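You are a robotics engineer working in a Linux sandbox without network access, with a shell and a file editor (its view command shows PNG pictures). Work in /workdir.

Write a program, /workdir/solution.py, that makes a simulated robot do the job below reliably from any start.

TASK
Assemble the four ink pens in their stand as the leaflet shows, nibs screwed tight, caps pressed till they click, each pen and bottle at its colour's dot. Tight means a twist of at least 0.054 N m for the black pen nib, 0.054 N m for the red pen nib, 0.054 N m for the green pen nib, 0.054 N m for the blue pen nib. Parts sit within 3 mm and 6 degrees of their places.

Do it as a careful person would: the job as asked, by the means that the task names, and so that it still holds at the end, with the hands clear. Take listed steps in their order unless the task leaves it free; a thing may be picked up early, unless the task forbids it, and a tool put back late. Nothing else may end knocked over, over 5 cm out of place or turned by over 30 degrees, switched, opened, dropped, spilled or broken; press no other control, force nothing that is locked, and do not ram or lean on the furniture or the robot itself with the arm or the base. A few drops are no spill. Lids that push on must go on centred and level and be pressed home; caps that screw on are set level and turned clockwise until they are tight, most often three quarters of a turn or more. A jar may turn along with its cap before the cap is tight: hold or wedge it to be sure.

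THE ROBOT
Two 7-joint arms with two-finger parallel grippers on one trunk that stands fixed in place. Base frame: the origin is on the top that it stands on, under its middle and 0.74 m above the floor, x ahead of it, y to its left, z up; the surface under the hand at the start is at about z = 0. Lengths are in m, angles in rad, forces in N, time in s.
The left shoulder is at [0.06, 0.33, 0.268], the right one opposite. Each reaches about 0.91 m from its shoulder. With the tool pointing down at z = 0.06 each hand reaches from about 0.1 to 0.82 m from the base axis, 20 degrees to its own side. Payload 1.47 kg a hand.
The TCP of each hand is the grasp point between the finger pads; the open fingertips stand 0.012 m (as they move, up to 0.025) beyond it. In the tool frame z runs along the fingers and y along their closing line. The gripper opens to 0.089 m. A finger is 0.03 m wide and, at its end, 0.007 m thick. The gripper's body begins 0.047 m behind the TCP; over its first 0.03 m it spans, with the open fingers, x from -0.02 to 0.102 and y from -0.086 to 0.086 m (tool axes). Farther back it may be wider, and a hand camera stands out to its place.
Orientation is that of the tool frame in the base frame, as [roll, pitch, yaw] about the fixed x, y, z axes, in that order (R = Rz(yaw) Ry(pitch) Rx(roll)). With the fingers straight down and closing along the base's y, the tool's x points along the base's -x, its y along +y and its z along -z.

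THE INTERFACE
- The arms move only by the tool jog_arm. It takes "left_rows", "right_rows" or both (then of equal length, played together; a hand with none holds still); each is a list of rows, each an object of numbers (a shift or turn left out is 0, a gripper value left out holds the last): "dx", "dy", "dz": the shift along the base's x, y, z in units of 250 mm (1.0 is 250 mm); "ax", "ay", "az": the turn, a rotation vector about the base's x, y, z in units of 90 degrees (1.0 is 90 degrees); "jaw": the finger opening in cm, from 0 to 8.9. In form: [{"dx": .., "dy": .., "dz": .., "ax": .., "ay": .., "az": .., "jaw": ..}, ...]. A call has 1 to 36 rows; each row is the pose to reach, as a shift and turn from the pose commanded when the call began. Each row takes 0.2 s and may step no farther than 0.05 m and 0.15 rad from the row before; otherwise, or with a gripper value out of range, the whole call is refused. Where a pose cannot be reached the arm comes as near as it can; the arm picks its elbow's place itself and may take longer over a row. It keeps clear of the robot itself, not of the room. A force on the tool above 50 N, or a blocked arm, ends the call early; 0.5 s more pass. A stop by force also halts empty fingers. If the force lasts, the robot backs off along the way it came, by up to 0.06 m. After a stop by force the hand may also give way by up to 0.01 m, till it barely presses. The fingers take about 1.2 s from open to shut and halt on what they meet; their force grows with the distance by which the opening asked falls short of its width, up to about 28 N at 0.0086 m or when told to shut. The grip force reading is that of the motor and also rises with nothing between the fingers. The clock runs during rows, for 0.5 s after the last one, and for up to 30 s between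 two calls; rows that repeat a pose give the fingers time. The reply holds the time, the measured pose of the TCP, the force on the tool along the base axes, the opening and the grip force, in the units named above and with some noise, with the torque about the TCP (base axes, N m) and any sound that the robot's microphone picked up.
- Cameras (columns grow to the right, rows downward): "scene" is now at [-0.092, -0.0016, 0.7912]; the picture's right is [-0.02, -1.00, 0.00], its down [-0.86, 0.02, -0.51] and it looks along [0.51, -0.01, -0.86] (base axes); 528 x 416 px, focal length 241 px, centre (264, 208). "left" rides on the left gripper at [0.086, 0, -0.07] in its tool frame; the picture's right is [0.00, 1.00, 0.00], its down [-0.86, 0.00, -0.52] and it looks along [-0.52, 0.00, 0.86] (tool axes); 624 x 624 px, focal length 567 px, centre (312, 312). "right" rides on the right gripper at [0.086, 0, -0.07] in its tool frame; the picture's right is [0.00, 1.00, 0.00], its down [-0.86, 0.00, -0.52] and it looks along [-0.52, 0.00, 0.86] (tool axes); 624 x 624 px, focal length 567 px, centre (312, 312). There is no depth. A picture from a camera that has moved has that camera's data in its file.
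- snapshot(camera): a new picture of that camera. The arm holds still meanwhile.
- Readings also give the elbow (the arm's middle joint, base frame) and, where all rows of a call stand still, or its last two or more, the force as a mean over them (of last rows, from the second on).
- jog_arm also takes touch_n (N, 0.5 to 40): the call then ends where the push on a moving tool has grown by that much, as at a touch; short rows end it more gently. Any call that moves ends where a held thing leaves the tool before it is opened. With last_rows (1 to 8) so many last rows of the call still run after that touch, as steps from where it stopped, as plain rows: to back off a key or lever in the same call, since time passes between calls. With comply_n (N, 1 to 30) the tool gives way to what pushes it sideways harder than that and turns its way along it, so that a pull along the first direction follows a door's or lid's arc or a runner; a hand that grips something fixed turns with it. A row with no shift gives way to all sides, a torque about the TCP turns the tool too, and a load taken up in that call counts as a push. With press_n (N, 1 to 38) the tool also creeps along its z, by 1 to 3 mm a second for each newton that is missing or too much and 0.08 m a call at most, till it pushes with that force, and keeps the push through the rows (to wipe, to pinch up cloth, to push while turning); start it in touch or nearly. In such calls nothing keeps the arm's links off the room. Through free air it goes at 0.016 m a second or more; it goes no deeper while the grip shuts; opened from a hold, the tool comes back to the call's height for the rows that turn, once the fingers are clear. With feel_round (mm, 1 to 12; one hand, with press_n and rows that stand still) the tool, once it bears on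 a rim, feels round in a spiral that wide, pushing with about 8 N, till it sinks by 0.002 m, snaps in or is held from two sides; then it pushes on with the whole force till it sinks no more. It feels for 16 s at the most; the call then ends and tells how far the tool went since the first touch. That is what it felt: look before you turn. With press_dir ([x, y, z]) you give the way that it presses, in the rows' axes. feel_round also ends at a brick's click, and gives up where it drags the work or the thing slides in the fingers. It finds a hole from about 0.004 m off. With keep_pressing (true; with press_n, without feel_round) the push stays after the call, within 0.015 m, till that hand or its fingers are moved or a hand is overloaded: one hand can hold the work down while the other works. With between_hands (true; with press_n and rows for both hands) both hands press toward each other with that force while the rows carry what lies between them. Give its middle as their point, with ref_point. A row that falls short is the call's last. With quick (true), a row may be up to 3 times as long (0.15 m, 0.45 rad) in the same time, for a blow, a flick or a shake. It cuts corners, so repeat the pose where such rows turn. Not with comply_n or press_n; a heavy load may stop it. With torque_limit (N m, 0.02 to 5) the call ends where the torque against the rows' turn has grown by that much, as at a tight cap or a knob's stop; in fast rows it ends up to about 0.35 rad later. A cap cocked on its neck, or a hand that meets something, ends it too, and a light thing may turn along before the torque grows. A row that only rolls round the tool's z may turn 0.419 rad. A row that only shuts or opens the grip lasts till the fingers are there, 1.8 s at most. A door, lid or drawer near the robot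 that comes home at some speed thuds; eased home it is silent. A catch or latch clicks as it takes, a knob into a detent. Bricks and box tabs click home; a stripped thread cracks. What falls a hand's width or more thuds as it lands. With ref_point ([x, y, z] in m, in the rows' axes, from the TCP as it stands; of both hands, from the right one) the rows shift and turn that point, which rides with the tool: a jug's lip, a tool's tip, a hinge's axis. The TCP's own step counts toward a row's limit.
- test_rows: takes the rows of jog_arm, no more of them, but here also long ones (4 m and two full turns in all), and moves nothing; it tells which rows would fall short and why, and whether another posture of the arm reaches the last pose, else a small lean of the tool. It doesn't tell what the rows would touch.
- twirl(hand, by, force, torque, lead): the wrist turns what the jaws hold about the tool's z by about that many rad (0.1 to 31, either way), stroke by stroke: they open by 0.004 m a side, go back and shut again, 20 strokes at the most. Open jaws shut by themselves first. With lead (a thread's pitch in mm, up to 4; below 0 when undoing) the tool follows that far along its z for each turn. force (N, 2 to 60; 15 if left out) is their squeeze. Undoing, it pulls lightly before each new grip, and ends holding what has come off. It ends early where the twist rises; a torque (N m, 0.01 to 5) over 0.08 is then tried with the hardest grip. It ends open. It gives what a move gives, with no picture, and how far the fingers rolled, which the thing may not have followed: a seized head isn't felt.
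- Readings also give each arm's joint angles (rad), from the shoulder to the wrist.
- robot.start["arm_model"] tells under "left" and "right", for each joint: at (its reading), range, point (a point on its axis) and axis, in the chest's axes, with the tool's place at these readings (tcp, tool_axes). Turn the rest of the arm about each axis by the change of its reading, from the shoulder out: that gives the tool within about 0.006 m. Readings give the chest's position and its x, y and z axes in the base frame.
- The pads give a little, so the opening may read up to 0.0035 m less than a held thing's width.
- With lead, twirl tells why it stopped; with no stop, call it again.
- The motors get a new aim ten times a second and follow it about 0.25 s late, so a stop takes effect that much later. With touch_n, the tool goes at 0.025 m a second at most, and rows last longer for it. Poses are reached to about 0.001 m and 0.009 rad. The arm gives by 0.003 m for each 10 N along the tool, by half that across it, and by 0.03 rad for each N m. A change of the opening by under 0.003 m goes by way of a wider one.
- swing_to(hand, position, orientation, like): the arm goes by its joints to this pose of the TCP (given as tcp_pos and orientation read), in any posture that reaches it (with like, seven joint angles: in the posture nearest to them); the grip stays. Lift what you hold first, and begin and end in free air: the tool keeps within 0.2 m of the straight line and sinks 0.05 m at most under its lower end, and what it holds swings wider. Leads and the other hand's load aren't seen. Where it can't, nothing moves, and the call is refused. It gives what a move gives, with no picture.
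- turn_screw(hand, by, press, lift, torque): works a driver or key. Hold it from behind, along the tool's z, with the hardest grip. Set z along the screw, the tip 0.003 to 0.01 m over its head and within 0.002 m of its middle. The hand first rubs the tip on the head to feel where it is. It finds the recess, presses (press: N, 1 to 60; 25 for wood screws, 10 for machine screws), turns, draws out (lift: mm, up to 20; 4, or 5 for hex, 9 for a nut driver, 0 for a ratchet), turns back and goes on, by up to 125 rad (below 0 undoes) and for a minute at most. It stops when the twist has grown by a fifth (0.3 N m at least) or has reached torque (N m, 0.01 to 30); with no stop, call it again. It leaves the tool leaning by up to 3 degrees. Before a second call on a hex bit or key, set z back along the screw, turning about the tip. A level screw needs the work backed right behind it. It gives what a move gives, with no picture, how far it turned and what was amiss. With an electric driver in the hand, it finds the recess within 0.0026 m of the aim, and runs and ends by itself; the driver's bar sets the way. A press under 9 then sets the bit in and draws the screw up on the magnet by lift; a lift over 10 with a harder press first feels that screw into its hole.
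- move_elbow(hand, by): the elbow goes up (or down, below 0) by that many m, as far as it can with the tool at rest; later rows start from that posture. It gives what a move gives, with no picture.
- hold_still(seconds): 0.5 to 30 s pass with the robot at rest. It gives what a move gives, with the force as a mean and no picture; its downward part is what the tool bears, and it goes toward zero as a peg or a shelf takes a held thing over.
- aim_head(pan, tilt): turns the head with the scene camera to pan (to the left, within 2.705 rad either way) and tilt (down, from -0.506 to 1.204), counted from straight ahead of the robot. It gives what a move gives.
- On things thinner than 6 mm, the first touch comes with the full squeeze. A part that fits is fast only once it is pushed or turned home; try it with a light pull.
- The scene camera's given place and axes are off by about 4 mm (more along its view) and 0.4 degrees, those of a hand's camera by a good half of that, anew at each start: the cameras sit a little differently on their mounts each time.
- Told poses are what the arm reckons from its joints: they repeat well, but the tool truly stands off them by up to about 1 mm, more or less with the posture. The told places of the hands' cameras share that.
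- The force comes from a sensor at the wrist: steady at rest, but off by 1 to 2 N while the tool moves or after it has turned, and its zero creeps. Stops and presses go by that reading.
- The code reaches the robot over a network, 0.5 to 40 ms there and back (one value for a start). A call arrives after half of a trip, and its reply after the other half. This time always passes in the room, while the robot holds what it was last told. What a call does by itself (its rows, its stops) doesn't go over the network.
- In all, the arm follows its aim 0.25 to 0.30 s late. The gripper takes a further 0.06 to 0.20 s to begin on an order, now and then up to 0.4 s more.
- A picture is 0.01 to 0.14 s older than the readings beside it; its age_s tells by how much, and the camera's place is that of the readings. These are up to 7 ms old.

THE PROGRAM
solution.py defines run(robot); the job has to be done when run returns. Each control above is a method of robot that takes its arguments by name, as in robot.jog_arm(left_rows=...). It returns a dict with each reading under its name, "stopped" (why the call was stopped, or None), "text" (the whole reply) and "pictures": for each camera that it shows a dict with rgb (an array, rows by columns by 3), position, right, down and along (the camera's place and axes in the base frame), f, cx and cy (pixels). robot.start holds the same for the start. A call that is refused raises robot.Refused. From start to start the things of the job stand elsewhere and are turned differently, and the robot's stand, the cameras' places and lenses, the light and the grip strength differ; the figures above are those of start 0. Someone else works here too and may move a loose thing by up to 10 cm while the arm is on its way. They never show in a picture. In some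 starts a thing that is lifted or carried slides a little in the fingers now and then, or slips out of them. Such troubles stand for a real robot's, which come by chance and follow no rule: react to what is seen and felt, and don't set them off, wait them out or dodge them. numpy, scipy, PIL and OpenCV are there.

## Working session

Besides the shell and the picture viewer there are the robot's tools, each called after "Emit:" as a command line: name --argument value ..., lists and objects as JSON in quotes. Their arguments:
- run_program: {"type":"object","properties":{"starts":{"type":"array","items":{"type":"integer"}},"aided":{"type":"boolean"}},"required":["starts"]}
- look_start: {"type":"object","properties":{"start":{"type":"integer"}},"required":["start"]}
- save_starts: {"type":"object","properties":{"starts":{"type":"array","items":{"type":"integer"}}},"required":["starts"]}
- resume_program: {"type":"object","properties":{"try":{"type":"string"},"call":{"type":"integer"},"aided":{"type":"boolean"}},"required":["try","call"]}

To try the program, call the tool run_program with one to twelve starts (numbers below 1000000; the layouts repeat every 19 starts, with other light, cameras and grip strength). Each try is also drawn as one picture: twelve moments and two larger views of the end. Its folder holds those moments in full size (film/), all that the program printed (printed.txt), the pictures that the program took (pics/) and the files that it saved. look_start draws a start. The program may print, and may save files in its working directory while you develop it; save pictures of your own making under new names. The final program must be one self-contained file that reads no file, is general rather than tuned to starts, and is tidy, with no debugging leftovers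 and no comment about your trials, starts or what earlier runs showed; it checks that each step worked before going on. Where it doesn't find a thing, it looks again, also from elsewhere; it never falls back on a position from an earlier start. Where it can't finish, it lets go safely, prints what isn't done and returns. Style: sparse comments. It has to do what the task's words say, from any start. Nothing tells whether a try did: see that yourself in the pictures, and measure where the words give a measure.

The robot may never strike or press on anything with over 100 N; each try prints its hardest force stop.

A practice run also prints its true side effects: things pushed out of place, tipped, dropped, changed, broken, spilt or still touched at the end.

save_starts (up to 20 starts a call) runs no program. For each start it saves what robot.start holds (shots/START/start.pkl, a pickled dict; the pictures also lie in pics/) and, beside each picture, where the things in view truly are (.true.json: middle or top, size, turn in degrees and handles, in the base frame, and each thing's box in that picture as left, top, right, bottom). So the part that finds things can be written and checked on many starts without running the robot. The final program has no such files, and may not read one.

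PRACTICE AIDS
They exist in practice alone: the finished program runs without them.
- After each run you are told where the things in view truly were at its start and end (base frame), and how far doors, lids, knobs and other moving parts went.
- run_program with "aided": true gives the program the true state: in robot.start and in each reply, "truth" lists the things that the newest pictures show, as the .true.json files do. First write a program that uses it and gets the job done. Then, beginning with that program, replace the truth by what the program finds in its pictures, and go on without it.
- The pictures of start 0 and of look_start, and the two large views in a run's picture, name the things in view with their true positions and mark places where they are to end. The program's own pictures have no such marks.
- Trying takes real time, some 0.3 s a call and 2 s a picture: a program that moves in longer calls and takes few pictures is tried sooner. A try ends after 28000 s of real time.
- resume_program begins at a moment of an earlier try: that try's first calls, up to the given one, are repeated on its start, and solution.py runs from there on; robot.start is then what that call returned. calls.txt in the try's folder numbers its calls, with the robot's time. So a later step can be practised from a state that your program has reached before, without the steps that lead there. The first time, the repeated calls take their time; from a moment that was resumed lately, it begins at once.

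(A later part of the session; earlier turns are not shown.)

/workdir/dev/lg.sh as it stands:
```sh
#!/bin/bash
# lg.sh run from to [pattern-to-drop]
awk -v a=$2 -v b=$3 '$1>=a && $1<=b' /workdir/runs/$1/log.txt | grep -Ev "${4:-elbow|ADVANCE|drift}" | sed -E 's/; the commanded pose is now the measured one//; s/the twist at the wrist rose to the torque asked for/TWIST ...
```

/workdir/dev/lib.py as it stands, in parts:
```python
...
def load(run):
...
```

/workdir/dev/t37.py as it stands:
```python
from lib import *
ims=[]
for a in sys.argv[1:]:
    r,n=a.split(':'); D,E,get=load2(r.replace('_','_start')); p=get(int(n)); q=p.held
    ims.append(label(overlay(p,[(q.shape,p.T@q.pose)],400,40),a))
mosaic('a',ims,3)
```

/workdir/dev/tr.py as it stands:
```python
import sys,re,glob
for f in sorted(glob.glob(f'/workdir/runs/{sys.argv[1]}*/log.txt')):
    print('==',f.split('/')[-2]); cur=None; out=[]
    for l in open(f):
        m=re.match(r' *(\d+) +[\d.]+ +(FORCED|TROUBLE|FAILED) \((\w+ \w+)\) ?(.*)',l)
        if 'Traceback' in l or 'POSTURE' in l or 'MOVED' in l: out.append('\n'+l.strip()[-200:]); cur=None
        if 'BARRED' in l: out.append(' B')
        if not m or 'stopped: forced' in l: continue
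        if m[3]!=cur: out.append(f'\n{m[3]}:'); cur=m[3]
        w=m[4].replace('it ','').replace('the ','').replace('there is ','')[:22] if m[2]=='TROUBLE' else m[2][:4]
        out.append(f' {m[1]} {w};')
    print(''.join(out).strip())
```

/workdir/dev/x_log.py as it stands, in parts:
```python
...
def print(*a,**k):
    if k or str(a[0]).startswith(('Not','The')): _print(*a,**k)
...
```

Emit:
run_program --starts '[1,12,18,4,10,13,14,16,9]' --aided true

```text
start 1: the program ran to its end; ended at 907 s after 639 calls; force stops 0; side effects: none; picture: runs/023_start1/film.png
truly, at the start (base frame, m): black pen barrel middle [0.422, 0.254, 0.048], turned -116.0 degrees; red pen barrel middle [0.469, 0.231, 0.048], turned -116.0 degrees; green pen barrel middle [0.328, 0.298, 0.048], turned -116.0 degrees; green ink cartridge middle [0.446, 0.184, 0.044], turned -116.0 degrees; blue pen barrel middle [0.375, 0.276, 0.048], turned -116.0 degrees; blue ink cartridge middle [0.399, 0.207, 0.044], turned -116.0 degrees; sepia ink bottle middle [0.391, -0.218, 0.032], turned -11.0 degrees; pen cleaner bottle middle [0.389, 0.068, 0.032], turned 173.0 degrees; black pen nib middle [0.379, -0.325, 0.021], turned 133.0 degrees; red pen nib middle [0.34, -0.349, 0.033], turned -147.0 degrees; red pen cap middle [0.261, -0.489, 0.024], turned 43.0 degrees; green pen cap middle [0.351, -0.421, 0.036], turned -90.0 degrees; blue pen cap middle [0.42, -0.461, 0.024], turned -7.0 degrees; leaflet middle [0.581, -0.204, 0.133], turned -81.0 degrees; nib holder middle [0.325, -0.395, 0.011], turned -90.0 degrees; barrel holder middle [0.387, 0.241, 0.013], turned -116.0 degrees
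truly, at the end (base frame, m): red pen barrel middle [0.306, -0.054, 0.048], turned 31.0 degrees; green pen barrel middle [0.306, -0.106, 0.048], turned 149.0 degrees; blue pen barrel middle [0.306, -0.158, 0.048], turned 150.0 degrees; sepia ink bottle middle [0.306, 0.056, 0.038], turned 128.0 degrees; pen cleaner bottle middle [0.306, -0.216, 0.038], turned 73.0 degrees; black pen cap middle [0.306, -0.002, 0.114], turned 152.0 degrees; red pen cap middle [0.306, -0.054, 0.114], turned -71.0 degrees; green pen cap middle [0.306, -0.106, 0.114], turned 151.0 degrees; blue pen cap middle [0.306, -0.158, 0.114], turned 153.0 degrees; barrel holder middle [0.387, 0.241, 0.013], turned -116.0 degrees; nib holder middle [0.325, -0.395, 0.011], turned -90.0 degrees
The pens are assembled and the bottles are in place.

start 12: the program ran to its end; ended at 1199 s after 804 calls; force stops 0; side effects: none; picture: runs/023_start12/film.png
truly, at the start (base frame, m): black pen barrel middle [0.39, 0.335, 0.048], turned -96.0 degrees; red pen barrel middle [0.442, 0.33, 0.048], turned -96.0 degrees; green pen barrel middle [0.286, 0.346, 0.048], turned -96.0 degrees; green ink cartridge middle [0.436, 0.278, 0.044], turned -96.0 degrees; blue pen barrel middle [0.338, 0.34, 0.048], turned -96.0 degrees; blue ink cartridge middle [0.384, 0.283, 0.044], turned -96.0 degrees; sepia ink bottle middle [0.407, -0.177, 0.032], turned 106.0 degrees; pen cleaner bottle middle [0.391, -0.055, 0.032], turned 118.0 degrees; black pen nib middle [0.434, -0.349, 0.021], turned -172.0 degrees; black pen cap middle [0.254, -0.422, 0.024], turned -120.0 degrees; red pen nib middle [0.412, -0.279, 0.021], turned -156.0 degrees; red pen cap middle [0.312, -0.412, 0.024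], turned 83.0 degrees; green pen nib middle [0.327, -0.253, 0.021], turned -43.0 degrees; green pen cap middle [0.396, -0.405, 0.024], turned -30.0 degrees; blue pen cap middle [0.469, -0.403, 0.024], turned 81.0 degrees; barrel holder middle [0.361, 0.312, 0.013], turned -96.0 degrees
truly, at the end (base frame, m): black pen barrel middle [0.306, 0.048, 0.048], turned -150.0 degrees; red pen barrel middle [0.306, -0.004, 0.048], turned -150.0 degrees; green pen barrel middle [0.306, -0.056, 0.048], turned 90.0 degrees; blue pen barrel middle [0.306, -0.108, 0.048], turned -90.0 degrees; sepia ink bottle middle [0.306, 0.106, 0.038], turned 9.0 degrees; pen cleaner bottle middle [0.306, -0.166, 0.038], turned 142.0 degrees; black pen cap middle [0.306, 0.048, 0.114], turned 12.0 degrees; red pen cap middle [0.306, -0.004, 0.114], turned 151.0 degrees; green pen cap middle [0.306, -0.056, 0.114], turned 150.0 degrees; blue pen cap middle [0.306, -0.108, 0.114], turned -101.0 degrees; barrel holder middle [0.361, 0.312, 0.013], turned -96.0 degrees; nib holder middle [0.325, -0.345, 0.011], turned -90.0 degrees
The pens are assembled and the bottles are in place.

start 18: the program ran to its end; ended at 1032 s after 695 calls; force stops 0; side effects: ip red cap is still touched; picture: runs/023_start18/film.png
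truly, at the start (base frame, m): black pen barrel middle [0.236, 0.093, 0.048], turned -59.0 degrees; red pen barrel middle [0.28, 0.12, 0.048], turned -59.0 degrees; green pen barrel middle [0.147, 0.039, 0.048], turned -59.0 degrees; blue pen barrel middle [0.191, 0.066, 0.048], turned -59.0 degrees; sepia ink bottle middle [0.417, -0.467, 0.032], turned -19.0 degrees; pen cleaner bottle middle [0.388, -0.152, 0.032], turned 41.0 degrees; black pen nib middle [0.383, -0.601, 0.033], turned 100.0 degrees; black pen cap middle [0.23, -0.682, 0.024], turned 53.0 degrees; red pen nib middle [0.35, -0.585, 0.033], turned -130.0 degrees; red pen cap middle [0.282, -0.674, 0.024], turned -41.0 degrees; green pen nib middle [0.276, -0.527, 0.021], turned 159.0 degrees; green pen cap middle [0.315, -0.715, 0.024], turned -71.0 degrees; blue pen nib middle [0.165, -0.558, 0.021], turned -62.0 degrees; blue pen cap middle [0.415, -0.681, 0.024], turned -62.0 degrees; leaflet middle [0.584, -0.168, 0.133], turned -85.0 degrees; barrel holder middle [0.227, 0.057, 0.013], turned -59.0 degrees
truly, at the end (base frame, m): black pen barrel middle [0.306, -0.202, 0.048], turned -150.0 degrees; black ink cartridge middle [0.306, -0.202, 0.066], turned -172.0 degrees; red pen barrel middle [0.306, -0.254, 0.048], turned -150.0 degrees; red ink cartridge middle [0.305, -0.254, 0.066], turned 59.0 degrees; green pen barrel middle [0.306, -0.306, 0.048], turned 90.0 degrees; green ink cartridge middle [0.306, -0.305, 0.066], turned -180.0 degrees; blue pen barrel middle [0.306, -0.358, 0.048], turned 30.0 degrees; sepia ink bottle middle [0.417, -0.467, 0.032], turned -19.0 degrees; pen cleaner bottle middle [0.388, -0.152, 0.032], turned 41.0 degrees; black pen cap middle [0.306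, -0.202, 0.114], turned -31.0 degrees; red pen cap middle [0.306, -0.255, 0.232], turned -177.0 degrees; green pen nib middle [0.306, -0.306, 0.11], turned 121.0 degrees; leaflet middle [0.584, -0.168, 0.133], turned -85.0 degrees; barrel holder middle [0.227, 0.057, 0.013], turned -59.0 degrees; nib holder middle [0.325, -0.595, 0.011], turned -90.0 degrees
Not done: red cap, green cap, blue cap, sepia bottle, white bottle

start 4: the program ran to its end; ended at 1181 s after 791 calls; force stops 0; side effects: none; picture: runs/023_start4/film.png
truly, at the start (base frame, m): black pen barrel middle [0.265, 0.253, 0.048], turned -119.0 degrees; red pen barrel middle [0.311, 0.228, 0.048], turned -119.0 degrees; green pen barrel middle [0.174, 0.303, 0.048], turned -119.0 degrees; blue pen barrel middle [0.22, 0.278, 0.048], turned -119.0 degrees; sepia ink bottle middle [0.294, -0.193, 0.032], turned -46.0 degrees; pen cleaner bottle middle [0.299, -0.031, 0.032], turned -94.0 degrees; black pen nib middle [0.37, -0.358, 0.021], turned -11.0 degrees; black pen cap middle [0.123, -0.483, 0.024], turned -179.0 degrees; red pen cap middle [0.199, -0.421, 0.036], turned -90.0 degrees; green pen cap middle [0.251, -0.467, 0.024], turned -74.0 degrees; blue pen cap middle [0.37, -0.452, 0.024], turned 63.0 degrees; leaflet middle [0.506, -0.109, 0.133], turned -97.0 degrees; nib holder middle [0.225, -0.395, 0.011], turned -90.0 degrees; barrel holder middle [0.23, 0.242, 0.013], turned -119.0 degrees
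truly, at the end (base frame, m): black pen barrel middle [0.206, -0.002, 0.048], turned 90.0 degrees; red pen barrel middle [0.206, -0.054, 0.048], turned 29.0 degrees; green pen barrel middle [0.206, -0.106, 0.048], turned -150.0 degrees; blue pen barrel middle [0.206, -0.158, 0.048], turned -150.0 degrees; sepia ink bottle middle [0.257, -0.084, 0.017], turned -6.0 degrees; pen cleaner bottle middle [0.206, -0.216, 0.038], turned 103.0 degrees; black pen cap middle [0.206, -0.002, 0.114], turned -1.0 degrees; red pen cap middle [0.206, -0.054, 0.114], turned 100.0 degrees; green pen cap middle [0.206, -0.106, 0.114], turned 95.0 degrees; blue pen cap middle [0.206, -0.158, 0.114], turned -106.0 degrees; barrel holder middle [0.23, 0.242, 0.013], turned -119.0 degrees; nib holder middle [0.225, -0.395, 0.011], turned -90.0 degrees
Not done: sepia bottle

start 10: the program ran to its end; ended at 1269 s after 866 calls; force stops 1, the hardest at 50 N; side effects: none; picture: runs/023_start10/film.png
truly, at the start (base frame, m): black pen barrel middle [0.323, 0.275, 0.048], turned -87.0 degrees; red pen barrel middle [0.375, 0.278, 0.048], turned -87.0 degrees; green pen barrel middle [0.219, 0.27, 0.048], turned -87.0 degrees; blue pen barrel middle [0.271, 0.272, 0.048], turned -87.0 degrees; sepia ink bottle middle [0.385, -0.301, 0.032], turned 2.0 degrees; pen cleaner bottle middle [0.403, 0.054, 0.032], turned -119.0 degrees; black pen nib middle [0.349, -0.308, 0.007], turned 150.0 degrees; red pen cap middle [0.288, -0.48, 0.01], turned 3.0 degrees; green pen cap middle [0.326, -0.51, 0.024], turned -32.0 degrees; blue pen cap middle [0.358, -0.438, 0.036], turned 13.0 degrees; leaflet middle [0.605, -0.162, 0.133], turned -85.0 degrees;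 barrel holder middle [0.299, 0.248, 0.013], turned -87.0 degrees; nib holder middle [0.311, -0.404, 0.011], turned -86.0 degrees
truly, at the end (base frame, m): black pen barrel middle [0.306, -0.002, 0.048], turned -150.0 degrees; red pen barrel middle [0.306, -0.054, 0.048], turned 150.0 degrees; green pen barrel middle [0.306, -0.106, 0.048], turned 150.0 degrees; blue pen barrel middle [0.306, -0.158, 0.048], turned -150.0 degrees; blue ink cartridge middle [0.306, -0.158, 0.066], turned 180.0 degrees; sepia ink bottle middle [0.305, 0.056, 0.038], turned -161.0 degrees; pen cleaner bottle middle [0.306, -0.216, 0.038], turned -178.0 degrees; black pen cap middle [0.306, -0.002, 0.114], turned 43.0 degrees; red pen cap middle [0.306, -0.054, 0.114], turned 106.0 degrees; green pen cap middle [0.306, -0.106, 0.114], turned 148.0 degrees; blue pen nib middle [0.221, -0.144, 0.008], turned -142.0 degrees; blue pen cap middle [0.358, -0.438, 0.036], turned 13.0 degrees; barrel holder middle [0.298, 0.248, 0.013], turned -87.0 degrees; nib holder middle [0.311, -0.404, 0.011], turned -86.0 degrees
Not done: blue nib, blue cap

start 13: the program ran to its end; ended at 870 s after 612 calls; force stops 0; side effects: none; picture: runs/023_start13/film.png
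truly, at the start (base frame, m): black pen barrel middle [0.413, 0.271, 0.048], turned -107.0 degrees; black ink cartridge middle [0.348, 0.237, 0.044], turned -107.0 degrees; red pen barrel middle [0.463, 0.256, 0.048], turned -107.0 degrees; red ink cartridge middle [0.298, 0.253, 0.044], turned -107.0 degrees; green pen barrel middle [0.314, 0.302, 0.048], turned -107.0 degrees; green ink cartridge middle [0.447, 0.206, 0.044], turned -107.0 degrees; blue pen barrel middle [0.363, 0.287, 0.048], turned -107.0 degrees; blue ink cartridge middle [0.397, 0.222, 0.044], turned -107.0 degrees; sepia ink bottle middle [0.457, -0.236, 0.032], turned -34.0 degrees; pen cleaner bottle middle [0.44, 0.004, 0.032], turned 145.0 degrees; black pen nib middle [0.466, -0.33, 0.021], turned -14.0 degrees; black pen cap middle [0.232, -0.433, 0.036], turned -178.0 degrees; red pen nib middle [0.312, -0.369, 0.033], turned 152.0 degrees; red pen cap middle [0.291, -0.475, 0.024], turned 91.0 degrees; green pen nib middle [0.29, -0.318, 0.021], turned -141.0 degrees; green pen cap middle [0.331, -0.47, 0.01], turned 2.0 degrees
truly, at the end (base frame, m): black pen barrel middle [0.306, -0.002, 0.048], turned -151.0 degrees; red pen barrel middle [0.306, -0.054, 0.048], turned 30.0 degrees; green pen barrel middle [0.306, -0.106, 0.048], turned 30.0 degrees; blue pen barrel middle [0.306, -0.158, 0.048], turned -150.0 degrees; sepia ink bottle middle [0.306, 0.056, 0.038], turned 151.0 degrees; pen cleaner bottle middle [0.306, -0.216, 0.038], turned -180.0 degrees; black pen cap middle [0.306, -0.002, 0.114], turned -34.0 degrees; red pen cap middle [0.306, -0.054, 0.114], turned -174.0 degrees; green pen cap middle [0.306, -0.106, 0.114], turned -135.0 degrees; blue pen cap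 middle [0.306, -0.158, 0.114], turned -78.0 degrees; barrel holder middle [0.38, 0.254, 0.013], turned -107.0 degrees; nib holder middle [0.325, -0.395, 0.011], turned -90.0 degrees
The pens are assembled and the bottles are in place.

start 14: the program ran to its end; ended at 1162 s after 777 calls; force stops 0; side effects: none; picture: runs/023_start14/film.png
truly, at the start (base frame, m): black pen barrel middle [0.285, 0.209, 0.048], turned -57.0 degrees; black ink cartridge middle [0.269, 0.137, 0.044], turned -57.0 degrees; red pen barrel middle [0.329, 0.237, 0.048], turned -57.0 degrees; green pen barrel middle [0.197, 0.153, 0.048], turned -57.0 degrees; green ink cartridge middle [0.357, 0.193, 0.044], turned -57.0 degrees; blue pen barrel middle [0.241, 0.181, 0.048], turned -57.0 degrees; blue ink cartridge middle [0.313, 0.165, 0.044], turned -57.0 degrees; sepia ink bottle middle [0.375, -0.266, 0.032], turned -172.0 degrees; pen cleaner bottle middle [0.457, -0.124, 0.032], turned 90.0 degrees; black pen nib middle [0.403, -0.369, 0.033], turned -90.0 degrees; red pen nib middle [0.351, -0.369, 0.033], turned -90.0 degrees; green pen nib middle [0.275, -0.314, 0.007], turned -12.0 degrees; green pen cap middle [0.348, -0.443, 0.036], turned 83.0 degrees; blue pen nib middle [0.239, -0.316, 0.021], turned 174.0 degrees; blue pen cap middle [0.45, -0.454, 0.024], turned 61.0 degrees; leaflet middle [0.624, -0.094, 0.133], turned -92.0 degrees
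truly, at the end (base frame, m): black pen barrel middle [0.306, -0.002, 0.048], turned -30.0 degrees; black ink cartridge middle [0.438, 0.055, 0.004], turned -169.0 degrees; red pen barrel middle [0.306, -0.054, 0.048], turned -151.0 degrees; red ink cartridge middle [0.307, -0.054, 0.066], turned 179.0 degrees; green pen barrel middle [0.306, -0.106, 0.048], turned 30.0 degrees; green ink cartridge middle [0.306, -0.106, 0.066], turned -180.0 degrees; blue pen barrel middle [0.306, -0.158, 0.048], turned -30.0 degrees; blue ink cartridge middle [0.306, -0.158, 0.066], turned 171.0 degrees; sepia ink bottle middle [0.306, 0.056, 0.038], turned -71.0 degrees; pen cleaner bottle middle [0.306, -0.216, 0.038], turned -70.0 degrees; red pen cap middle [0.306, -0.054, 0.113], turned -39.0 degrees; green pen cap middle [0.306, -0.105, 0.114], turned -165.0 degrees; blue pen cap middle [0.306, -0.158, 0.114], turned -174.0 degrees; nib holder middle [0.325, -0.395, 0.011], turned -90.0 degrees; barrel holder middle [0.277, 0.173, 0.013], turned -57.0 degrees
Not done: black cartridge, black nib, black cap

start 16: the program ran to its end; ended at 517 s after 358 calls; force stops 0; side effects: ip red nib is still touched; picture: runs/023_start16/film.png
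truly, at the start (base frame, m): black pen barrel middle [0.285, 0.405, 0.048], turned -78.0 degrees; red pen barrel middle [0.336, 0.415, 0.048], turned -78.0 degrees; green pen barrel middle [0.183, 0.383, 0.048], turned -78.0 degrees; blue pen barrel middle [0.234, 0.394, 0.048], turned -78.0 degrees; sepia ink bottle middle [0.35, -0.097, 0.032], turned -144.0 degrees; pen cleaner bottle middle [0.333, 0.152, 0.032], turned -96.0 degrees; black pen cap middle [0.157, -0.321, 0.024], turned -97.0 degrees; red pen cap middle [0.282, -0.358, 0.024], turned 166.0 degrees; green pen cap middle [0.301, -0.321, 0.036], turned -90.0 degrees; blue pen nib middle [0.195, -0.299, 0.033], turned -93.0 degrees; blue pen cap middle [0.391, -0.397, 0.024], turned -71.0 degrees; leaflet middle [0.557, 0.079, 0.133], turned -102.0 degrees; barrel holder middle [0.265, 0.374, 0.013], turned -78.0 degrees; nib holder middle [0.275, -0.295, 0.011], turned -90.0 degrees
truly, at the end (base frame, m): black pen barrel middle [0.256, 0.098, 0.048], turned 30.0 degrees; red pen barrel middle [0.256, 0.046, 0.048], turned 150.0 degrees; red ink cartridge middle [0.256, 0.046, 0.066], turned -173.0 degrees; green pen barrel middle [0.256, -0.006, 0.048], turned 150.0 degrees; green ink cartridge middle [0.256, -0.006, 0.066], turned 180.0 degrees; blue pen barrel middle [0.256, -0.058, 0.048], turned 30.0 degrees; blue ink cartridge middle [0.256, -0.058, 0.066], turned -63.0 degrees; sepia ink bottle middle [0.35, -0.097, 0.032], turned -144.0 degrees; pen cleaner bottle middle [0.316, 0.097, 0.032], turned -96.0 degrees; black pen nib middle [0.256, 0.098, 0.11], turned 162.0 degrees; black pen cap middle [0.157, -0.321, 0.024], turned -97.0 degrees; red pen nib middle [0.256, 0.046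, 0.229], turned -44.0 degrees; red pen cap middle [0.282, -0.358, 0.024], turned 166.0 degrees; green pen cap middle [0.301, -0.321, 0.036], turned -90.0 degrees; blue pen nib middle [0.195, -0.299, 0.033], turned -93.0 degrees; blue pen cap middle [0.391, -0.397, 0.024], turned -71.0 degrees
Not done: red nib, green nib, blue nib, black cap, red cap, green cap, blue cap, sepia bottle, white bottle

start 9: the program ran to its end; ended at 1486 s after 1040 calls; force stops 0; side effects: none; picture: runs/023_start9/film.png
truly, at the start (base frame, m): black pen barrel middle [0.254, 0.209, 0.048], turned -74.0 degrees; black ink cartridge middle [0.218, 0.145, 0.044], turned -74.0 degrees; red pen barrel middle [0.303, 0.224, 0.048], turned -74.0 degrees; red ink cartridge middle [0.168, 0.13, 0.044], turned -74.0 degrees; green pen barrel middle [0.154, 0.18, 0.048], turned -74.0 degrees; green ink cartridge middle [0.318, 0.174, 0.044], turned -74.0 degrees; blue pen barrel middle [0.204, 0.195, 0.048], turned -74.0 degrees; blue ink cartridge middle [0.268, 0.16, 0.044], turned -74.0 degrees; sepia ink bottle middle [0.385, -0.303, 0.032], turned 11.0 degrees; pen cleaner bottle middle [0.449, -0.211, 0.032], turned 119.0 degrees; black pen nib middle [0.462, -0.487, 0.021], turned 35.0 degrees; green pen cap middle [0.354, -0.612, 0.024], turned 20.0 degrees; blue pen cap middle [0.406, -0.591, 0.024], turned 71.0 degrees; leaflet middle [0.625, -0.218, 0.133], turned -102.0 degrees; nib holder middle [0.321, -0.502, 0.011], turned -89.0 degrees
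truly, at the end (base frame, m): black pen barrel middle [0.306, -0.102, 0.048], turned -91.0 degrees; red pen barrel middle [0.306, -0.154, 0.048], turned -90.0 degrees; red ink cartridge middle [0.306, -0.154, 0.066], turned -63.0 degrees; green pen barrel middle [0.306, -0.206, 0.048], turned -90.0 degrees; green ink cartridge middle [0.306, -0.206, 0.066], turned -57.0 degrees; blue pen barrel middle [0.306, -0.258, 0.048], turned 30.0 degrees; blue ink cartridge middle [0.306, -0.258, 0.066], turned -11.0 degrees; sepia ink bottle middle [0.306, -0.045, 0.038], turned 27.0 degrees; pen cleaner bottle middle [0.306, -0.316, 0.038], turned 66.0 degrees; black pen cap middle [0.306, -0.102, 0.114], turned -7.0 degrees; red pen cap middle [0.306, -0.154, 0.114], turned 162.0 degrees; green pen cap middle [0.306, -0.206, 0.114], turned -165.0 degrees; blue pen cap middle [0.306, -0.258, 0.114], turned -110.0 degrees; nib holder middle [0.321, -0.502, 0.011], turned -89.0 degrees; barrel holder middle [0.236, 0.177, 0.013], turned -74.0 degrees
The pens are assembled and the bottles are in place.
```

```bash
cd /workdir/dev; python3 tr.py 023 | cut -c1-260; grep -c FORCED ../runs/023*/log.txt | cut -d: -f2 | xargs
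```

```text
== 023_start1
barrel black: 58 left arm was stopped: ;
barrel red: 100 FORC;
barrel green: 181 FORC;
cartridge green: 282 FORC; 282 slipped out of fingers;
cap black: 396 FORC; 438 sits too high or askew;
cap red: 469 FORC;
cap green: 513 FORC; 543 does not go in as was ;
== 023_start10
barrel red: 83 FORC; 83 slipped out of fingers;
barrel green: 111 FORC; 111 slipped out of fingers;
nib black: 242 does not go in as was ;
nib green: 319 FORC; 353 does not go in as was ;
nib blue: 395 FORC; 432 is no longer where was; 474 is no longer where was; B B B B 565 is no longer where was; B B 682 left arm was stopped: ; B B
698 1012.8   POSTURE [ 0.53  0.22  0.61  2.25  0.66 -0.21 -0.88] [ 0.55  0.21  0.54  2.29  0.36 -0.21 -0.6 ]
nib blue: 703 no room to put in; 714 FAIL;
cap red: 767 does not go in as was ;
== 023_start12
barrel red: 76 FORC;
barrel green: 121 FORC; 151 does not go in as was ; B
barrel blue: 205 FORC; 242 does not go in as was ; 272 does not go in as was ;
cartridge red: 331 FORC;
cartridge green: 379 FORC; 379 slipped out of fingers;
cartridge blue: 401 FORC; 433 does not go in as was ;
cap red: 579 FORC; 610 does not go in as was ;
cap blue: 669 FORC;
bottle sepia: 718 FORC; B B B 741 does not go in as was ;
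== 023_start13
barrel red: 78 FORC;
barrel green: 133 FORC;
cartridge red: 226 FORC; 226 slipped out of fingers;
cartridge green: 247 FORC;
nib red: 338 FORC;
nib blue: 416 does not go in as was ; B
cap black: 456 is no longer where was;
bottle white: 601 FORC;
== 023_start14
barrel black: 58 FORC;
barrel red: 104 FORC; 133 does not go in as was ; B 214 does not go in as was ;
barrel green: 262 FORC;
cartridge black: 333 FORC; B
380  563.0   POSTURE [ 1.57 -1.03 -0.73  3.02 -0.23 -0.14 -0.32] [ 1.59 -1.04 -0.66  3.02  0.06 -0.14 -0.53]
cartridge black: 385 cannot be made out in ; 402 cannot be made out in ; 407 cannot be made out in ; B 416 cannot be made out in ; 427 cannot be made out in ; 436 FAIL;
cap red: 573 FORC;
cap green: 625 FORC; 656 does not go in as was ;
bottle sepia: 718 right arm was stopped:;
== 023_start16
barrel green: 96 FORC;
barrel blue: 142 FORC; B B B B
cartridge black: 198 FORC;
nib red: 318 FORC; 350 no room to put in; 352 no free spot to set do; 353 no free spot to set do; 354 no free spot to set do; 355 no free spot to set do; 356 no free spot to set do; 357 no free spot to set do;
== 023_start18
B B B
barrel red: 75 FORC; 106 does not go in as was ; 134 does not go in as was ; 162 does not go in as was ; 191 does not go in as was ;
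cartridge black: 283 FORC;
cartridge red: 328 FORC; B
nib green: 460 FORC;
nib blue: 507 FORC; 539 does not go in as was ;
cap black: 582 FORC;
cap red: 634 FORC; 665 cannot be made out in ; 671 cannot be made out in ; 677 cannot be made out in ; 683 cannot be made out in ; 689 cannot be made out in ; 691 no free spot to set do; 692 no free spot to set do;
== 023_start4
barrel black: 58 FORC;
barrel green: 148 FORC; 148 slipped out of fingers;
barrel blue: 172 FORC;
cartridge red: 239 FORC; 280 does not go in as was ;
cartridge green: 334 FORC; 363 does not go in as was ;
nib black: 427 FORC;
nib green: 500 FORC; 531 does not go in as was ; 561 does not go in as was ;
cap red: 652 FORC;
bottle sepia: 741 FORC; 761 no room to get at it; 761 FAIL; B B B B B B
== 023_start9
barrel black: 60 FORC; B
barrel blue: 154 FORC; 185 does not go in as was ;
cartridge green: 272 FORC; 350 is not in its seat; 380 does not go in as was ; 402 fingers did not close ; 494 does not go in as was ;
nib black: 569 FORC;
nib green: 655 FORC;
cap black: 724 FORC;
cap red: 743 FORC; 772 does not go in as was ; 800 cannot be made out in ;
cap green: 829 FORC; 859 does not go in as was ;
bottle sepia: 923 FORC;
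bottle white: 968 FORC; 1004 does not go in as was ;
6 4 9 6 6 4 7 9 10
```

```bash
cd /workdir/dev; W=150 ./lg.sh 023_start10 395 716 'elbow|ADVANCE|drift|spotted (black|red|green|white|sepia|blue-cap)'
```

```text
 395 569.9 ! jog_arm ['heard: thud'] None
 395 569.9 FORCED (nib blue) [ 274.98 -279.6 165.93]
 395 569.9 TROUBLE (nib blue) the right arm was stopped: forced
 410 587.4 spotted blue-nib@[ 308.6 -203.3 11.6] t155 (0.62 0.50) 0.52
 422 601.4 spotted blue-nib@[ 302.6 -210.1 35.5] t90 (0.37 1.06) 0.50
 428 609.3 spotted blue-nib@[ 313.6 -209.9 35.5] t90 (0.50 1.45) 0.55
 428 609.3 FETCH blue-nib@[ 313.6 -209.9 35.5] t90 true [ -9.56 -7.11 -15.45] 132 74.00 -1.61
 428 609.3 plans seating_grasps (1.68 right 3.11 0.52) 0.02
 432 614.0 confirm blue-nib@[ 313.6 -209.9 35.5] t90 [-1.66 -0.88 0.03] 0.24 1.00 0.30
 432 614.0 TROUBLE (nib blue) it is no longer where it was
 440 623.7 spotted blue-nib@[ 311.8 -218. 20. ] t132 (0.44 0.45) 0.61
 464 657.7 spotted blue-nib@[ 315.3 -210.3 28.6] t131 (0.62 0.73) 0.60
 470 666.3 spotted blue-nib@[ 314.6 -209.4 35.3] t90 (0.50 1.44) 0.51
 470 666.3 FETCH blue-nib@[ 314.6 -209.4 35.3] t90 true [-10.61 -7.58 -15.31] 132 74.00 -0.81
 470 666.3 plans seating_grasps (1.75 right 3.12 0.52) 0.02
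 474 670.1 confirm blue-nib@[ 314.6 -209.4 35.3] t90 [-1.51 -1.7 0.02] 0.27 1.00 0.34
 474 670.1 TROUBLE (nib blue) it is no longer where it was
 482 679.6 spotted blue-nib@[ 310. -211.9 35.5] t90 (0.36 0.78) 0.62
 500 701.4 spotted blue-nib@[ 322.7 -217.1 37.1] t48 (0.47 0.79) 0.53
 512 716.3 spotted blue-nib@[ 317.9 -209. 35.5] t90 (0.53 0.95) 0.58
 524 730.5 spotted blue-nib@[ 320. -210.8 36. ] t47 (0.47 0.42) 0.55
 536 745.7 spotted blue-nib@[ 311.3 -211.2 35.4] t108 (0.36 0.59) 0.56
 542 753.5 spotted blue-nib@[ 302.4 -212.7 33.6] t66 (0.30 0.90) 0.52
 542 753.5 FETCH blue-nib@[ 302.4 -212.7 33.6] t66 true [ 1.62 -4.27 -13.62] 132 74.00 179.71
 542 753.5 plans seating_grasps (4.58 left 3.13 0.69) 0.02
 547 766.3 BARRED the left arm fell short [ 303.16 -212.74 133.86] [ 0.64 -0. -0.77]
 547 766.3 FETCH blue-nib@[ 302.4 -212.7 33.6] t66 true [ 1.62 -4.27 -13.62] 132 74.00 179.71
 547 766.3 plans seating_grasps (4.75 left -0.00 0.69) 0.02
 550 774.8 BARRED the left arm fell short [ 303.16 -212.74 133.86] [ 0.64 -0. -0.77]
 550 774.8 FETCH blue-nib@[ 302.4 -212.7 33.6] t66 true [ 1.62 -4.27 -13.62] 132 74.00 179.71
 550 774.8 plans seating_grasps (3.89 left 3.13 0.52) 0.02
 554 784.4 BARRED the left arm cannot get down there [ 307.48 -212.76 134.07] [ 0.5 -0. -0.87]
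 554 784.4 FETCH blue-nib@[ 302.4 -212.7 33.6] t66 true [ 1.62 -4.27 -13.62] 132 74.00 179.71
 554 784.4 plans seating_grasps (3.75 left -0.00 0.52) 0.02
 558 791.3 BARRED the left arm cannot get down there [ 307.48 -212.76 134.07] [ 0.5 -0. -0.87]
 558 791.3 FETCH blue-nib@[ 302.4 -212.7 33.6] t66 true [ 1.62 -4.27 -13.62] 132 74.00 179.71
 558 791.3 plans side_pinches (3.05 right 3.13 0.70) 0.02
 565 801.4 confirm blue-nib@[ 302.4 -212.7 33.6] t66 [ 4.74 1.08 -0.11] 0.29 0.72 0.31
 565 801.4 TROUBLE (nib blue) it is no longer where it was
 573 811.4 spotted blue-nib@[ 303.9 -212. 35.4] t90 (0.44 1.09) 0.53
 591 835.8 spotted blue-nib@[ 313.7 -210.3 27.2] t141 (0.63 0.55) 0.53
 609 860.8 spotted blue-nib@[ 314.9 -208.5 33. ] t108 (0.58 0.91) 0.53
 629 886.8 spotted blue-nib@[ 316.7 -213.9 35.4] t90 (0.62 0.67) 0.58
 636 895.9 spotted blue-nib@[ 318.5 -209.8 35.4] t47 (0.65 0.85) 0.52
 636 895.9 FETCH blue-nib@[ 318.5 -209.8 35.4] t47 true [-14.53 -7.16 -15.4 ] 132 74.00 23.94
 636 895.9 plans side_pinches (3.40 left -2.72 0.35) 0.02
 641 907.5 confirm blue-nib@[ 318.5 -209.8 35.4] t47 [-0.29 -0.91 -0.01] 0.76 0.90 0.60
 644 913.3 shut 14.80 [-29.41 0.03 28.32] [ 0. -0.1 0.2]
 645 914.6 BARRED the left arm has no clear way [ 292.13 -158.46 158.07] [ 0.92 0. -0.39]
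 651 925.1 true in hand [-19.44 1.57 8.01] tilt 177
 651 925.1 in hand [-2.63 0.65 2.49] 0.00 0.53 0.47 78
 657 931.3 true in hand [-16.08 0.15 5.83] tilt 178
 657 931.3 in hand [0.02 0.01 0.15] 0.00 0.61 0.61 78
 659 934.5 lowered 119.45 89.40 [0.2 0.2 0. ]
 668 952.6 true in hand [-12.87 -0.38 4.44] tilt 172
 668 952.6 in hand [ 3.76 -0.84 -2.99] -0.01 0.51 0.44 78
 676 969.9 true in hand [-18.08 1.17 5.6 ] tilt 174
 676 969.9 in hand [-21.5 1.09 6.59] -0.01 0.49 0.49 78
 681 981.2 BARRED the left arm fell short [ 300.93 -146.33 178.97] [ 0.47 -0.81 -0.37]
 682 982.3 ! jog_arm [] stopped in row 2 (left hand): the force on the tool passed its limit at 50 N (the readings are from after the stop)
 682 982.3 TROUBLE (nib blue) the left arm was stopped: stopped in row 2 (left hand): the force on the tool passed its limit at 50 N (the readings are
 684 984.2 BARRED the left arm fell short [ 317.05 -149.54 178.97] [-0.66 -0.66 -0.37]
 685 988.5 BARRED the left arm fell short [ 314.4 -147.22 178.97] [-0.46 -0.81 -0.37]
 692 998.1 true in hand [ 4.74 -0.67 0.27] tilt 175
 692 998.1 in hand [-21.67 -1.23 -1.69] -0.16 0.49 0.36 78
 698 1012.8 POSTURE [ 0.53 0.22 0.61 2.25 0.66 -0.21 -0.88] [ 0.55 0.21 0.54 2.29 0.36 -0.21 -0.6 ]
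 703 1018.3 true in hand [26.14 1.62 0.76] tilt 175
 703 1018.3 in hand [ 7.37 1.19 -38.87] -0.75 0.55 0.19 78
 703 1018.3 TROUBLE (nib blue) there is no room to put it in
 705 1021.4 plans seating_grasps (2.04 left 2.09 0.52) (2.12 right -1.04 0.87) 0.02
 712 1036.6 set down blue-nib@[ 190.5 -110.3 39. ] t90
 714 1039.3 FAILED (nib blue)
```

```bash
cd /workdir/dev; cat h.py; python3 h.py 023_start10 left 676 683 | cut -c1-170; X='elbow|ADVANCE|drift|spotted'; W=150 ./lg.sh 023_start16 318 352 $X; echo; W=150 ./lg.sh 023_start18 634 672 $X; echo;  W=150 ./lg.sh 023_start14 333 402 $X; python3 t37.py 023_16:350 023_18:665 023_14:385
```

```text
# h.py run side from to : poses and joints
from lib import *
D=pickle.load(open(f'/workdir/runs/{sys.argv[1]}/data.pkl','rb')); s=sys.argv[2]
for n,c,k,r in D['hist']:
    if int(sys.argv[3])<=n<=int(sys.argv[4]) and s+'_tcp_pos' in r:
        T=Pose(np.array(r[s+'_tcp_pos']),Rotation.from_euler('xyz',r[s+'_orientation']).as_matrix()); y,l=yaw_and_lean(T)
        ex=[x for x in r['text'].split('\n') if 'allow a turn' not in x and not x.startswith(('left_','right_','t:','chest','head'))]
        print(' '.join(f"{n} {c} {list(k.values())} {np.round(T.p*1000)} y{y:.2f} ax{T.axis} J{np.array(r[s+'_joint angles'])} F{np.array(r[s+'_ft_force'])} o{r[s+'_opening']*1000:.0f} {str(ex).replace('out of reach, approached as far as the arm can','')[:150]}".split()))
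677 jog_arm [] [ 293. -155. 276.] y2.88 ax[ 0.89 -0.24 -0.38] J[ 1.44 0.01 0.01 2.24 -1.48 1.04 2.14] F[ 0.3 0. -0.6] o15 []
678 jog_arm [] [ 196. -154. 164.] y2.40 ax[ 0.43 -0.34 -0.84] J[ 1.36 0. -0. 2.38 -0.91 0.45 1.39] F[-0.3 0.5 -0.7] o15 []
679 swing_to ['left', [0.19604962072236948, -0.15480982530398646, 0.16377274819824167], [1.0934366527389374, 0.0023785420630636047, 0.26734435866383144, 2.381712795747332
680 jog_arm [] [ 177. -189. 193.] y2.14 ax[ 0.15 -0.66 -0.74] J[ 1.31 0. -0.05 2.52 -0.42 -0.13 0.7 ] F[-3.3 1. -2.9] o15 []
681 swing_to ['left', [0.18121559226217404, -0.18932943705601796, 0.1956282497723405], [0.7291236671135258, -0.004837312571086173, 0.5391520220520408, 2.524499445704004, 
682 jog_arm [] [ 231. -193. 235.] y2.23 ax[ 0.23 -0.69 -0.69] J[ 1.27 -0.04 -0.07 2.48 -0.3 -0.12 0.61] F[-28.9 -5.7 -7.4] o15 ['stops so far: 1, the hardest at 50 N', 's
683 jog_arm [] [ 226. -191. 233.] y2.23 ax[ 0.22 -0.68 -0.7 ] J[ 1.33 -0.05 -0.12 2.49 -0.24 -0.1 0.56] F[-30.1 -5.2 -8.7] o15 ['stops so far: 1, the hardest at 50 N']
 318 463.9 FORCED (nib red) [ 301.88 -269.43 125.86]
 318 463.9 TROUBLE (nib red) the right arm was stopped: forced
 334 483.8 FETCH red-nib@[ 376.2 -221.7 7.7] t90 true [-1.17 -0.32 0.29] 90 -71.00 -160.54
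 334 483.8 plans seating_grasps (1.90 right -2.80 0.34) 0.02
 338 488.6 confirm red-nib@[ 376.2 -221.7 7.7] t90 [ 0.21 0.25 -0.03] 0.87 1.00 0.89
 341 495.1 shut 14.80 [ 9.7 -0.29 26.86] [-0.1 0.2 0. ]
 350 508.9 in hand [-4.28 -0.98 -1.53] -0.00 0.49 0.43 78
 350 508.9 TROUBLE (nib red) there is no room to put it in
 352 512.4 TROUBLE (nib red) there is no free spot to set it down on

 634 959.8 ! jog_arm ['heard: thud'] None
 634 959.8 FORCED (cap red) [ 355.89 -546.33 152.1 ]
 634 959.8 TROUBLE (cap red) the right arm was stopped: forced
 649 977.6 FETCH red-cap@[ 355.5 -513.4 10.3] t90 true [ 0.5 -0.59 -0.28] 90 0.00 89.69
 649 977.6 plans seating_grasps (1.75 right 1.56 0.17) (2.16 right -1.57 0.17) 0.03
 653 982.0 confirm red-cap@[ 355.5 -513.4 10.3] t90 [ 0.11 -0.46 -0.14] 0.61 1.00 0.86
 656 988.5 shut 19.70 [29.22 0.17 28.24] [ 0.2 0.1 -0.3]
 665 1002.1 true in hand [-0.01 0.57 1.07] tilt 0
 665 1002.1 in hand [ 0.02 0.47 -0.09] -0.00 0.28 0.28 78
 665 1002.1 TROUBLE (cap red) it cannot be made out in the fingers
 671 1008.1 true in hand [-0.33 0.19 0.19] tilt 0
 671 1008.1 in hand [-0.99 0.16 0.64] 0.00 0.28 0.27 78
 671 1008.1 TROUBLE (cap red) it cannot be made out in the fingers

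 333 488.5 ! jog_arm ['heard: thud'] None
 333 488.5 FORCED (cartridge black) [284.3 93.74 150.45]
 333 488.5 TROUBLE (cartridge black) the left arm was stopped: forced
 360 520.8 FETCH black-cartridge@[239.7 40.9 17.5] t110 true [ -3.74 5.05 -13.5 ] 90 141.00 -139.83
 360 520.8 plans seating_grasps (0.50 left 0.70 0.69) 0.01
 365 527.6 confirm black-cartridge@[239.7 40.9 17.5] t110 [-4.15 0.59 -0.05] 0.04 0.52 0.37
 368 534.4 shut 9.20 [-53.48 -0.41 44.87] [-0.9 0.1 0. ]
 374 549.6 BARRED swing_to was refused: it found no way there; nothing moved [284.99 10.26 171.64] [ 0.81 -0.47 -0.34]
 380 563.0 POSTURE [ 1.57 -1.03 -0.73 3.02 -0.23 -0.14 -0.32] [ 1.59 -1.04 -0.66 3.02 0.06 -0.14 -0.53]
 385 569.3 true in hand [15.93 1.56 17.28] tilt 38
 385 569.3 in hand [-12.9 0.6 2.56] -0.01 0.38 0.30 78
 385 569.3 TROUBLE (cartridge black) it cannot be made out in the fingers
 392 576.2 true in hand [15.7 1.8 17.54] tilt 38
 392 576.2 in hand [-12.96 0.72 2.51] -0.01 0.40 0.29 78
 402 593.5 true in hand [28.75 0.87 14.3 ] tilt 39
 402 593.5 in hand [ -3.22 -0.58 -10.1 ] -0.33 0.24 0.20 78
 402 593.5 TROUBLE (cartridge black) it cannot be made out in the fingers
```

View /workdir/pics/a.png

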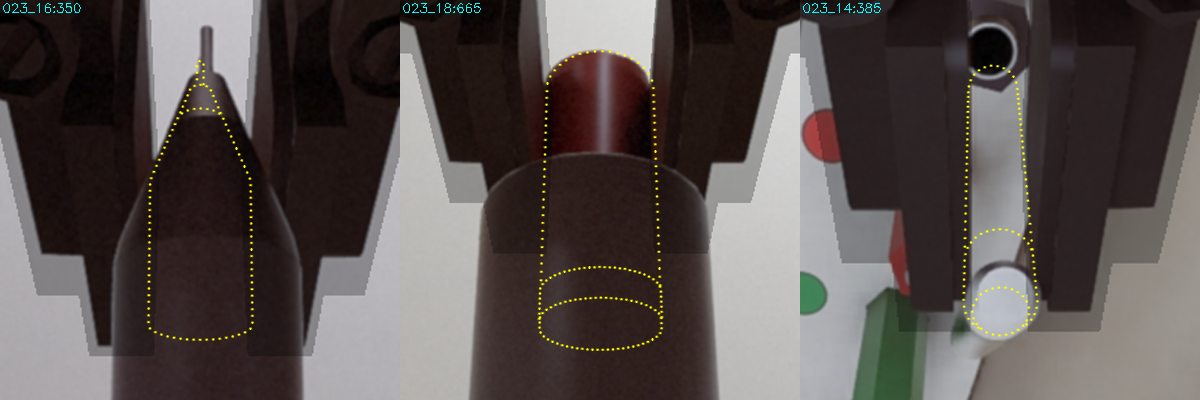

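```bash
cd /workdir; cat > solution.py <<'E'
import numpy as np
def run(robot):
    robot.snapshot(camera="scene"); robot.snapshot(camera="left")
    r=robot.hold_still(seconds=1); print(r["left_ft_force"],r["left_ft_torque"],r["left_tcp_pos"],r["left_joint angles"],r["right_tcp_pos"],r["right_elbow"])
E
cd dev; python3 - <<'E'
import pickle,numpy as np
np.set_printoptions(precision=2,suppress=True,linewidth=200)
D=pickle.load(open('../runs/023_start10/data.pkl','rb'))
print(np.array(D['start']['arm_model']['left']['range']).T)
for n,c,k,r in D['hist']:
    if 678<=n<=686 and 'left_tcp_pos' in r: print(n,c,r['t'],np.array(r['left_tcp_pos']),np.array(r['left_joint angles']),np.array(r['left_ft_force']),np.array(r['left_ft_torque']),np.array(k.get('like',[])))
E
```

```text
[[-3.05 -2.02 -3.05 -0.05 -3.05 -1.66 -3.05]
 [ 3.05  2.06  3.05  3.16  3.05  3.11  3.05]]
678 jog_arm 975.7 [ 0.2  -0.15  0.16] [ 1.36  0.   -0.    2.38 -0.91  0.45  1.39] [-0.3  0.5 -0.7] [-0.09 -0.05  0.01] []
679 swing_to 976.9 [ 0.2  -0.15  0.16] [ 1.36  0.   -0.    2.38 -0.91  0.45  1.39] [-0.3  0.6 -0.8] [-0.1  -0.06  0.  ] [ 1.09  0.    0.27  2.38 -0.92  0.46  1.4 ]
680 jog_arm 979.8 [ 0.18 -0.19  0.19] [ 1.31  0.   -0.05  2.52 -0.42 -0.13  0.7 ] [-3.3  1.  -2.9] [-0.21 -0.23  0.21] []
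681 swing_to 981.2 [ 0.21 -0.19  0.22] [ 1.27 -0.03 -0.08  2.5  -0.46 -0.13  0.72] [23.3  1.2 15. ] [ 0.6   1.79 -1.28] [ 0.73 -0.    0.54  2.52 -0.37 -0.13  0.66]
682 jog_arm 982.3 [ 0.23 -0.19  0.23] [ 1.27 -0.04 -0.07  2.48 -0.3  -0.12  0.61] [-28.9  -5.7  -7.4] [-0.15 -2.    1.88] []
683 jog_arm 983.0 [ 0.23 -0.19  0.23] [ 1.33 -0.05 -0.12  2.49 -0.24 -0.1   0.56] [-30.1  -5.2  -8.7] [-0.09 -2.11  1.97] []
684 jog_arm 984.2 [ 0.26 -0.18  0.27] [ 1.4  -0.12 -0.22  2.45 -0.13 -0.01  0.46] [4.8 2.3 3.3] [ 0.17  0.49 -0.41] []
685 jog_arm 988.5 [ 0.35 -0.11  0.17] [ 1.34  0.1  -0.46  2.22  0.81  0.62 -1.06] [ 0.   0.6 -0.8] [-0.09  0.05  0.06] []
686 jog_arm 989.9 [ 0.35 -0.11  0.23] [ 1.33  0.   -0.46  2.18  0.64  0.7  -0.9 ] [ 0.1  0.4 -0.5] [-0.05  0.06  0.05] []
```

Emit:
resume_program --try "023_start10" --call 682 --aided true

```text
start 10: the program ran to its end; ended at 984 s after 3 calls; force stops 1, the hardest at 50 N; side effects: ip blue nib is still touched; picture: runs/024_start10/film.png
truly, at the start (base frame, m): black pen barrel middle [0.323, 0.275, 0.048], turned -87.0 degrees; red pen barrel middle [0.375, 0.278, 0.048], turned -87.0 degrees; green pen barrel middle [0.219, 0.27, 0.048], turned -87.0 degrees; blue pen barrel middle [0.271, 0.272, 0.048], turned -87.0 degrees; sepia ink bottle middle [0.385, -0.301, 0.032], turned 2.0 degrees; pen cleaner bottle middle [0.403, 0.054, 0.032], turned -119.0 degrees; black pen nib middle [0.349, -0.308, 0.007], turned 150.0 degrees; red pen cap middle [0.288, -0.48, 0.01], turned 3.0 degrees; green pen cap middle [0.326, -0.51, 0.024], turned -32.0 degrees; blue pen cap middle [0.358, -0.438, 0.036], turned 13.0 degrees; leaflet middle [0.605, -0.162, 0.133], turned -85.0 degrees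; barrel holder middle [0.299, 0.248, 0.013], turned -87.0 degrees; nib holder middle [0.311, -0.404, 0.011], turned -86.0 degrees
truly, at the end (base frame, m): black pen barrel middle [0.306, -0.002, 0.048], turned -150.0 degrees; red pen barrel middle [0.306, -0.054, 0.048], turned 150.0 degrees; green pen barrel middle [0.306, -0.106, 0.048], turned 150.0 degrees; blue pen barrel middle [0.306, -0.158, 0.048], turned -150.0 degrees; blue ink cartridge middle [0.306, -0.158, 0.066], turned 180.0 degrees; sepia ink bottle middle [0.385, -0.301, 0.032], turned 2.0 degrees; black pen cap middle [0.194, -0.474, 0.01], turned -52.0 degrees; red pen cap middle [0.288, -0.48, 0.01], turned 3.0 degrees; green pen nib middle [0.306, -0.106, 0.11], turned -56.0 degrees; green pen cap middle [0.326, -0.51, 0.024], turned -32.0 degrees; blue pen nib middle [0.279, -0.186, 0.217], turned -9.0 degrees; blue pen cap middle [0.358, -0.438, 0.036], turned 13.0 degrees; nib holder middle [0.311, -0.404, 0.011], turned -86.0 degrees; leaflet middle [0.605, -0.162, 0.133], turned -85.0 degrees
[19.8, 1.4, 5.1] [0.21, 1.36, -1.12] [0.2819, -0.1822, 0.252] [1.183, -0.051, -0.084, 2.449, -0.351, -0.101, 0.648] [0.3302, -0.5513, 0.33] [0.0009, -0.279, 0.5551]
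```

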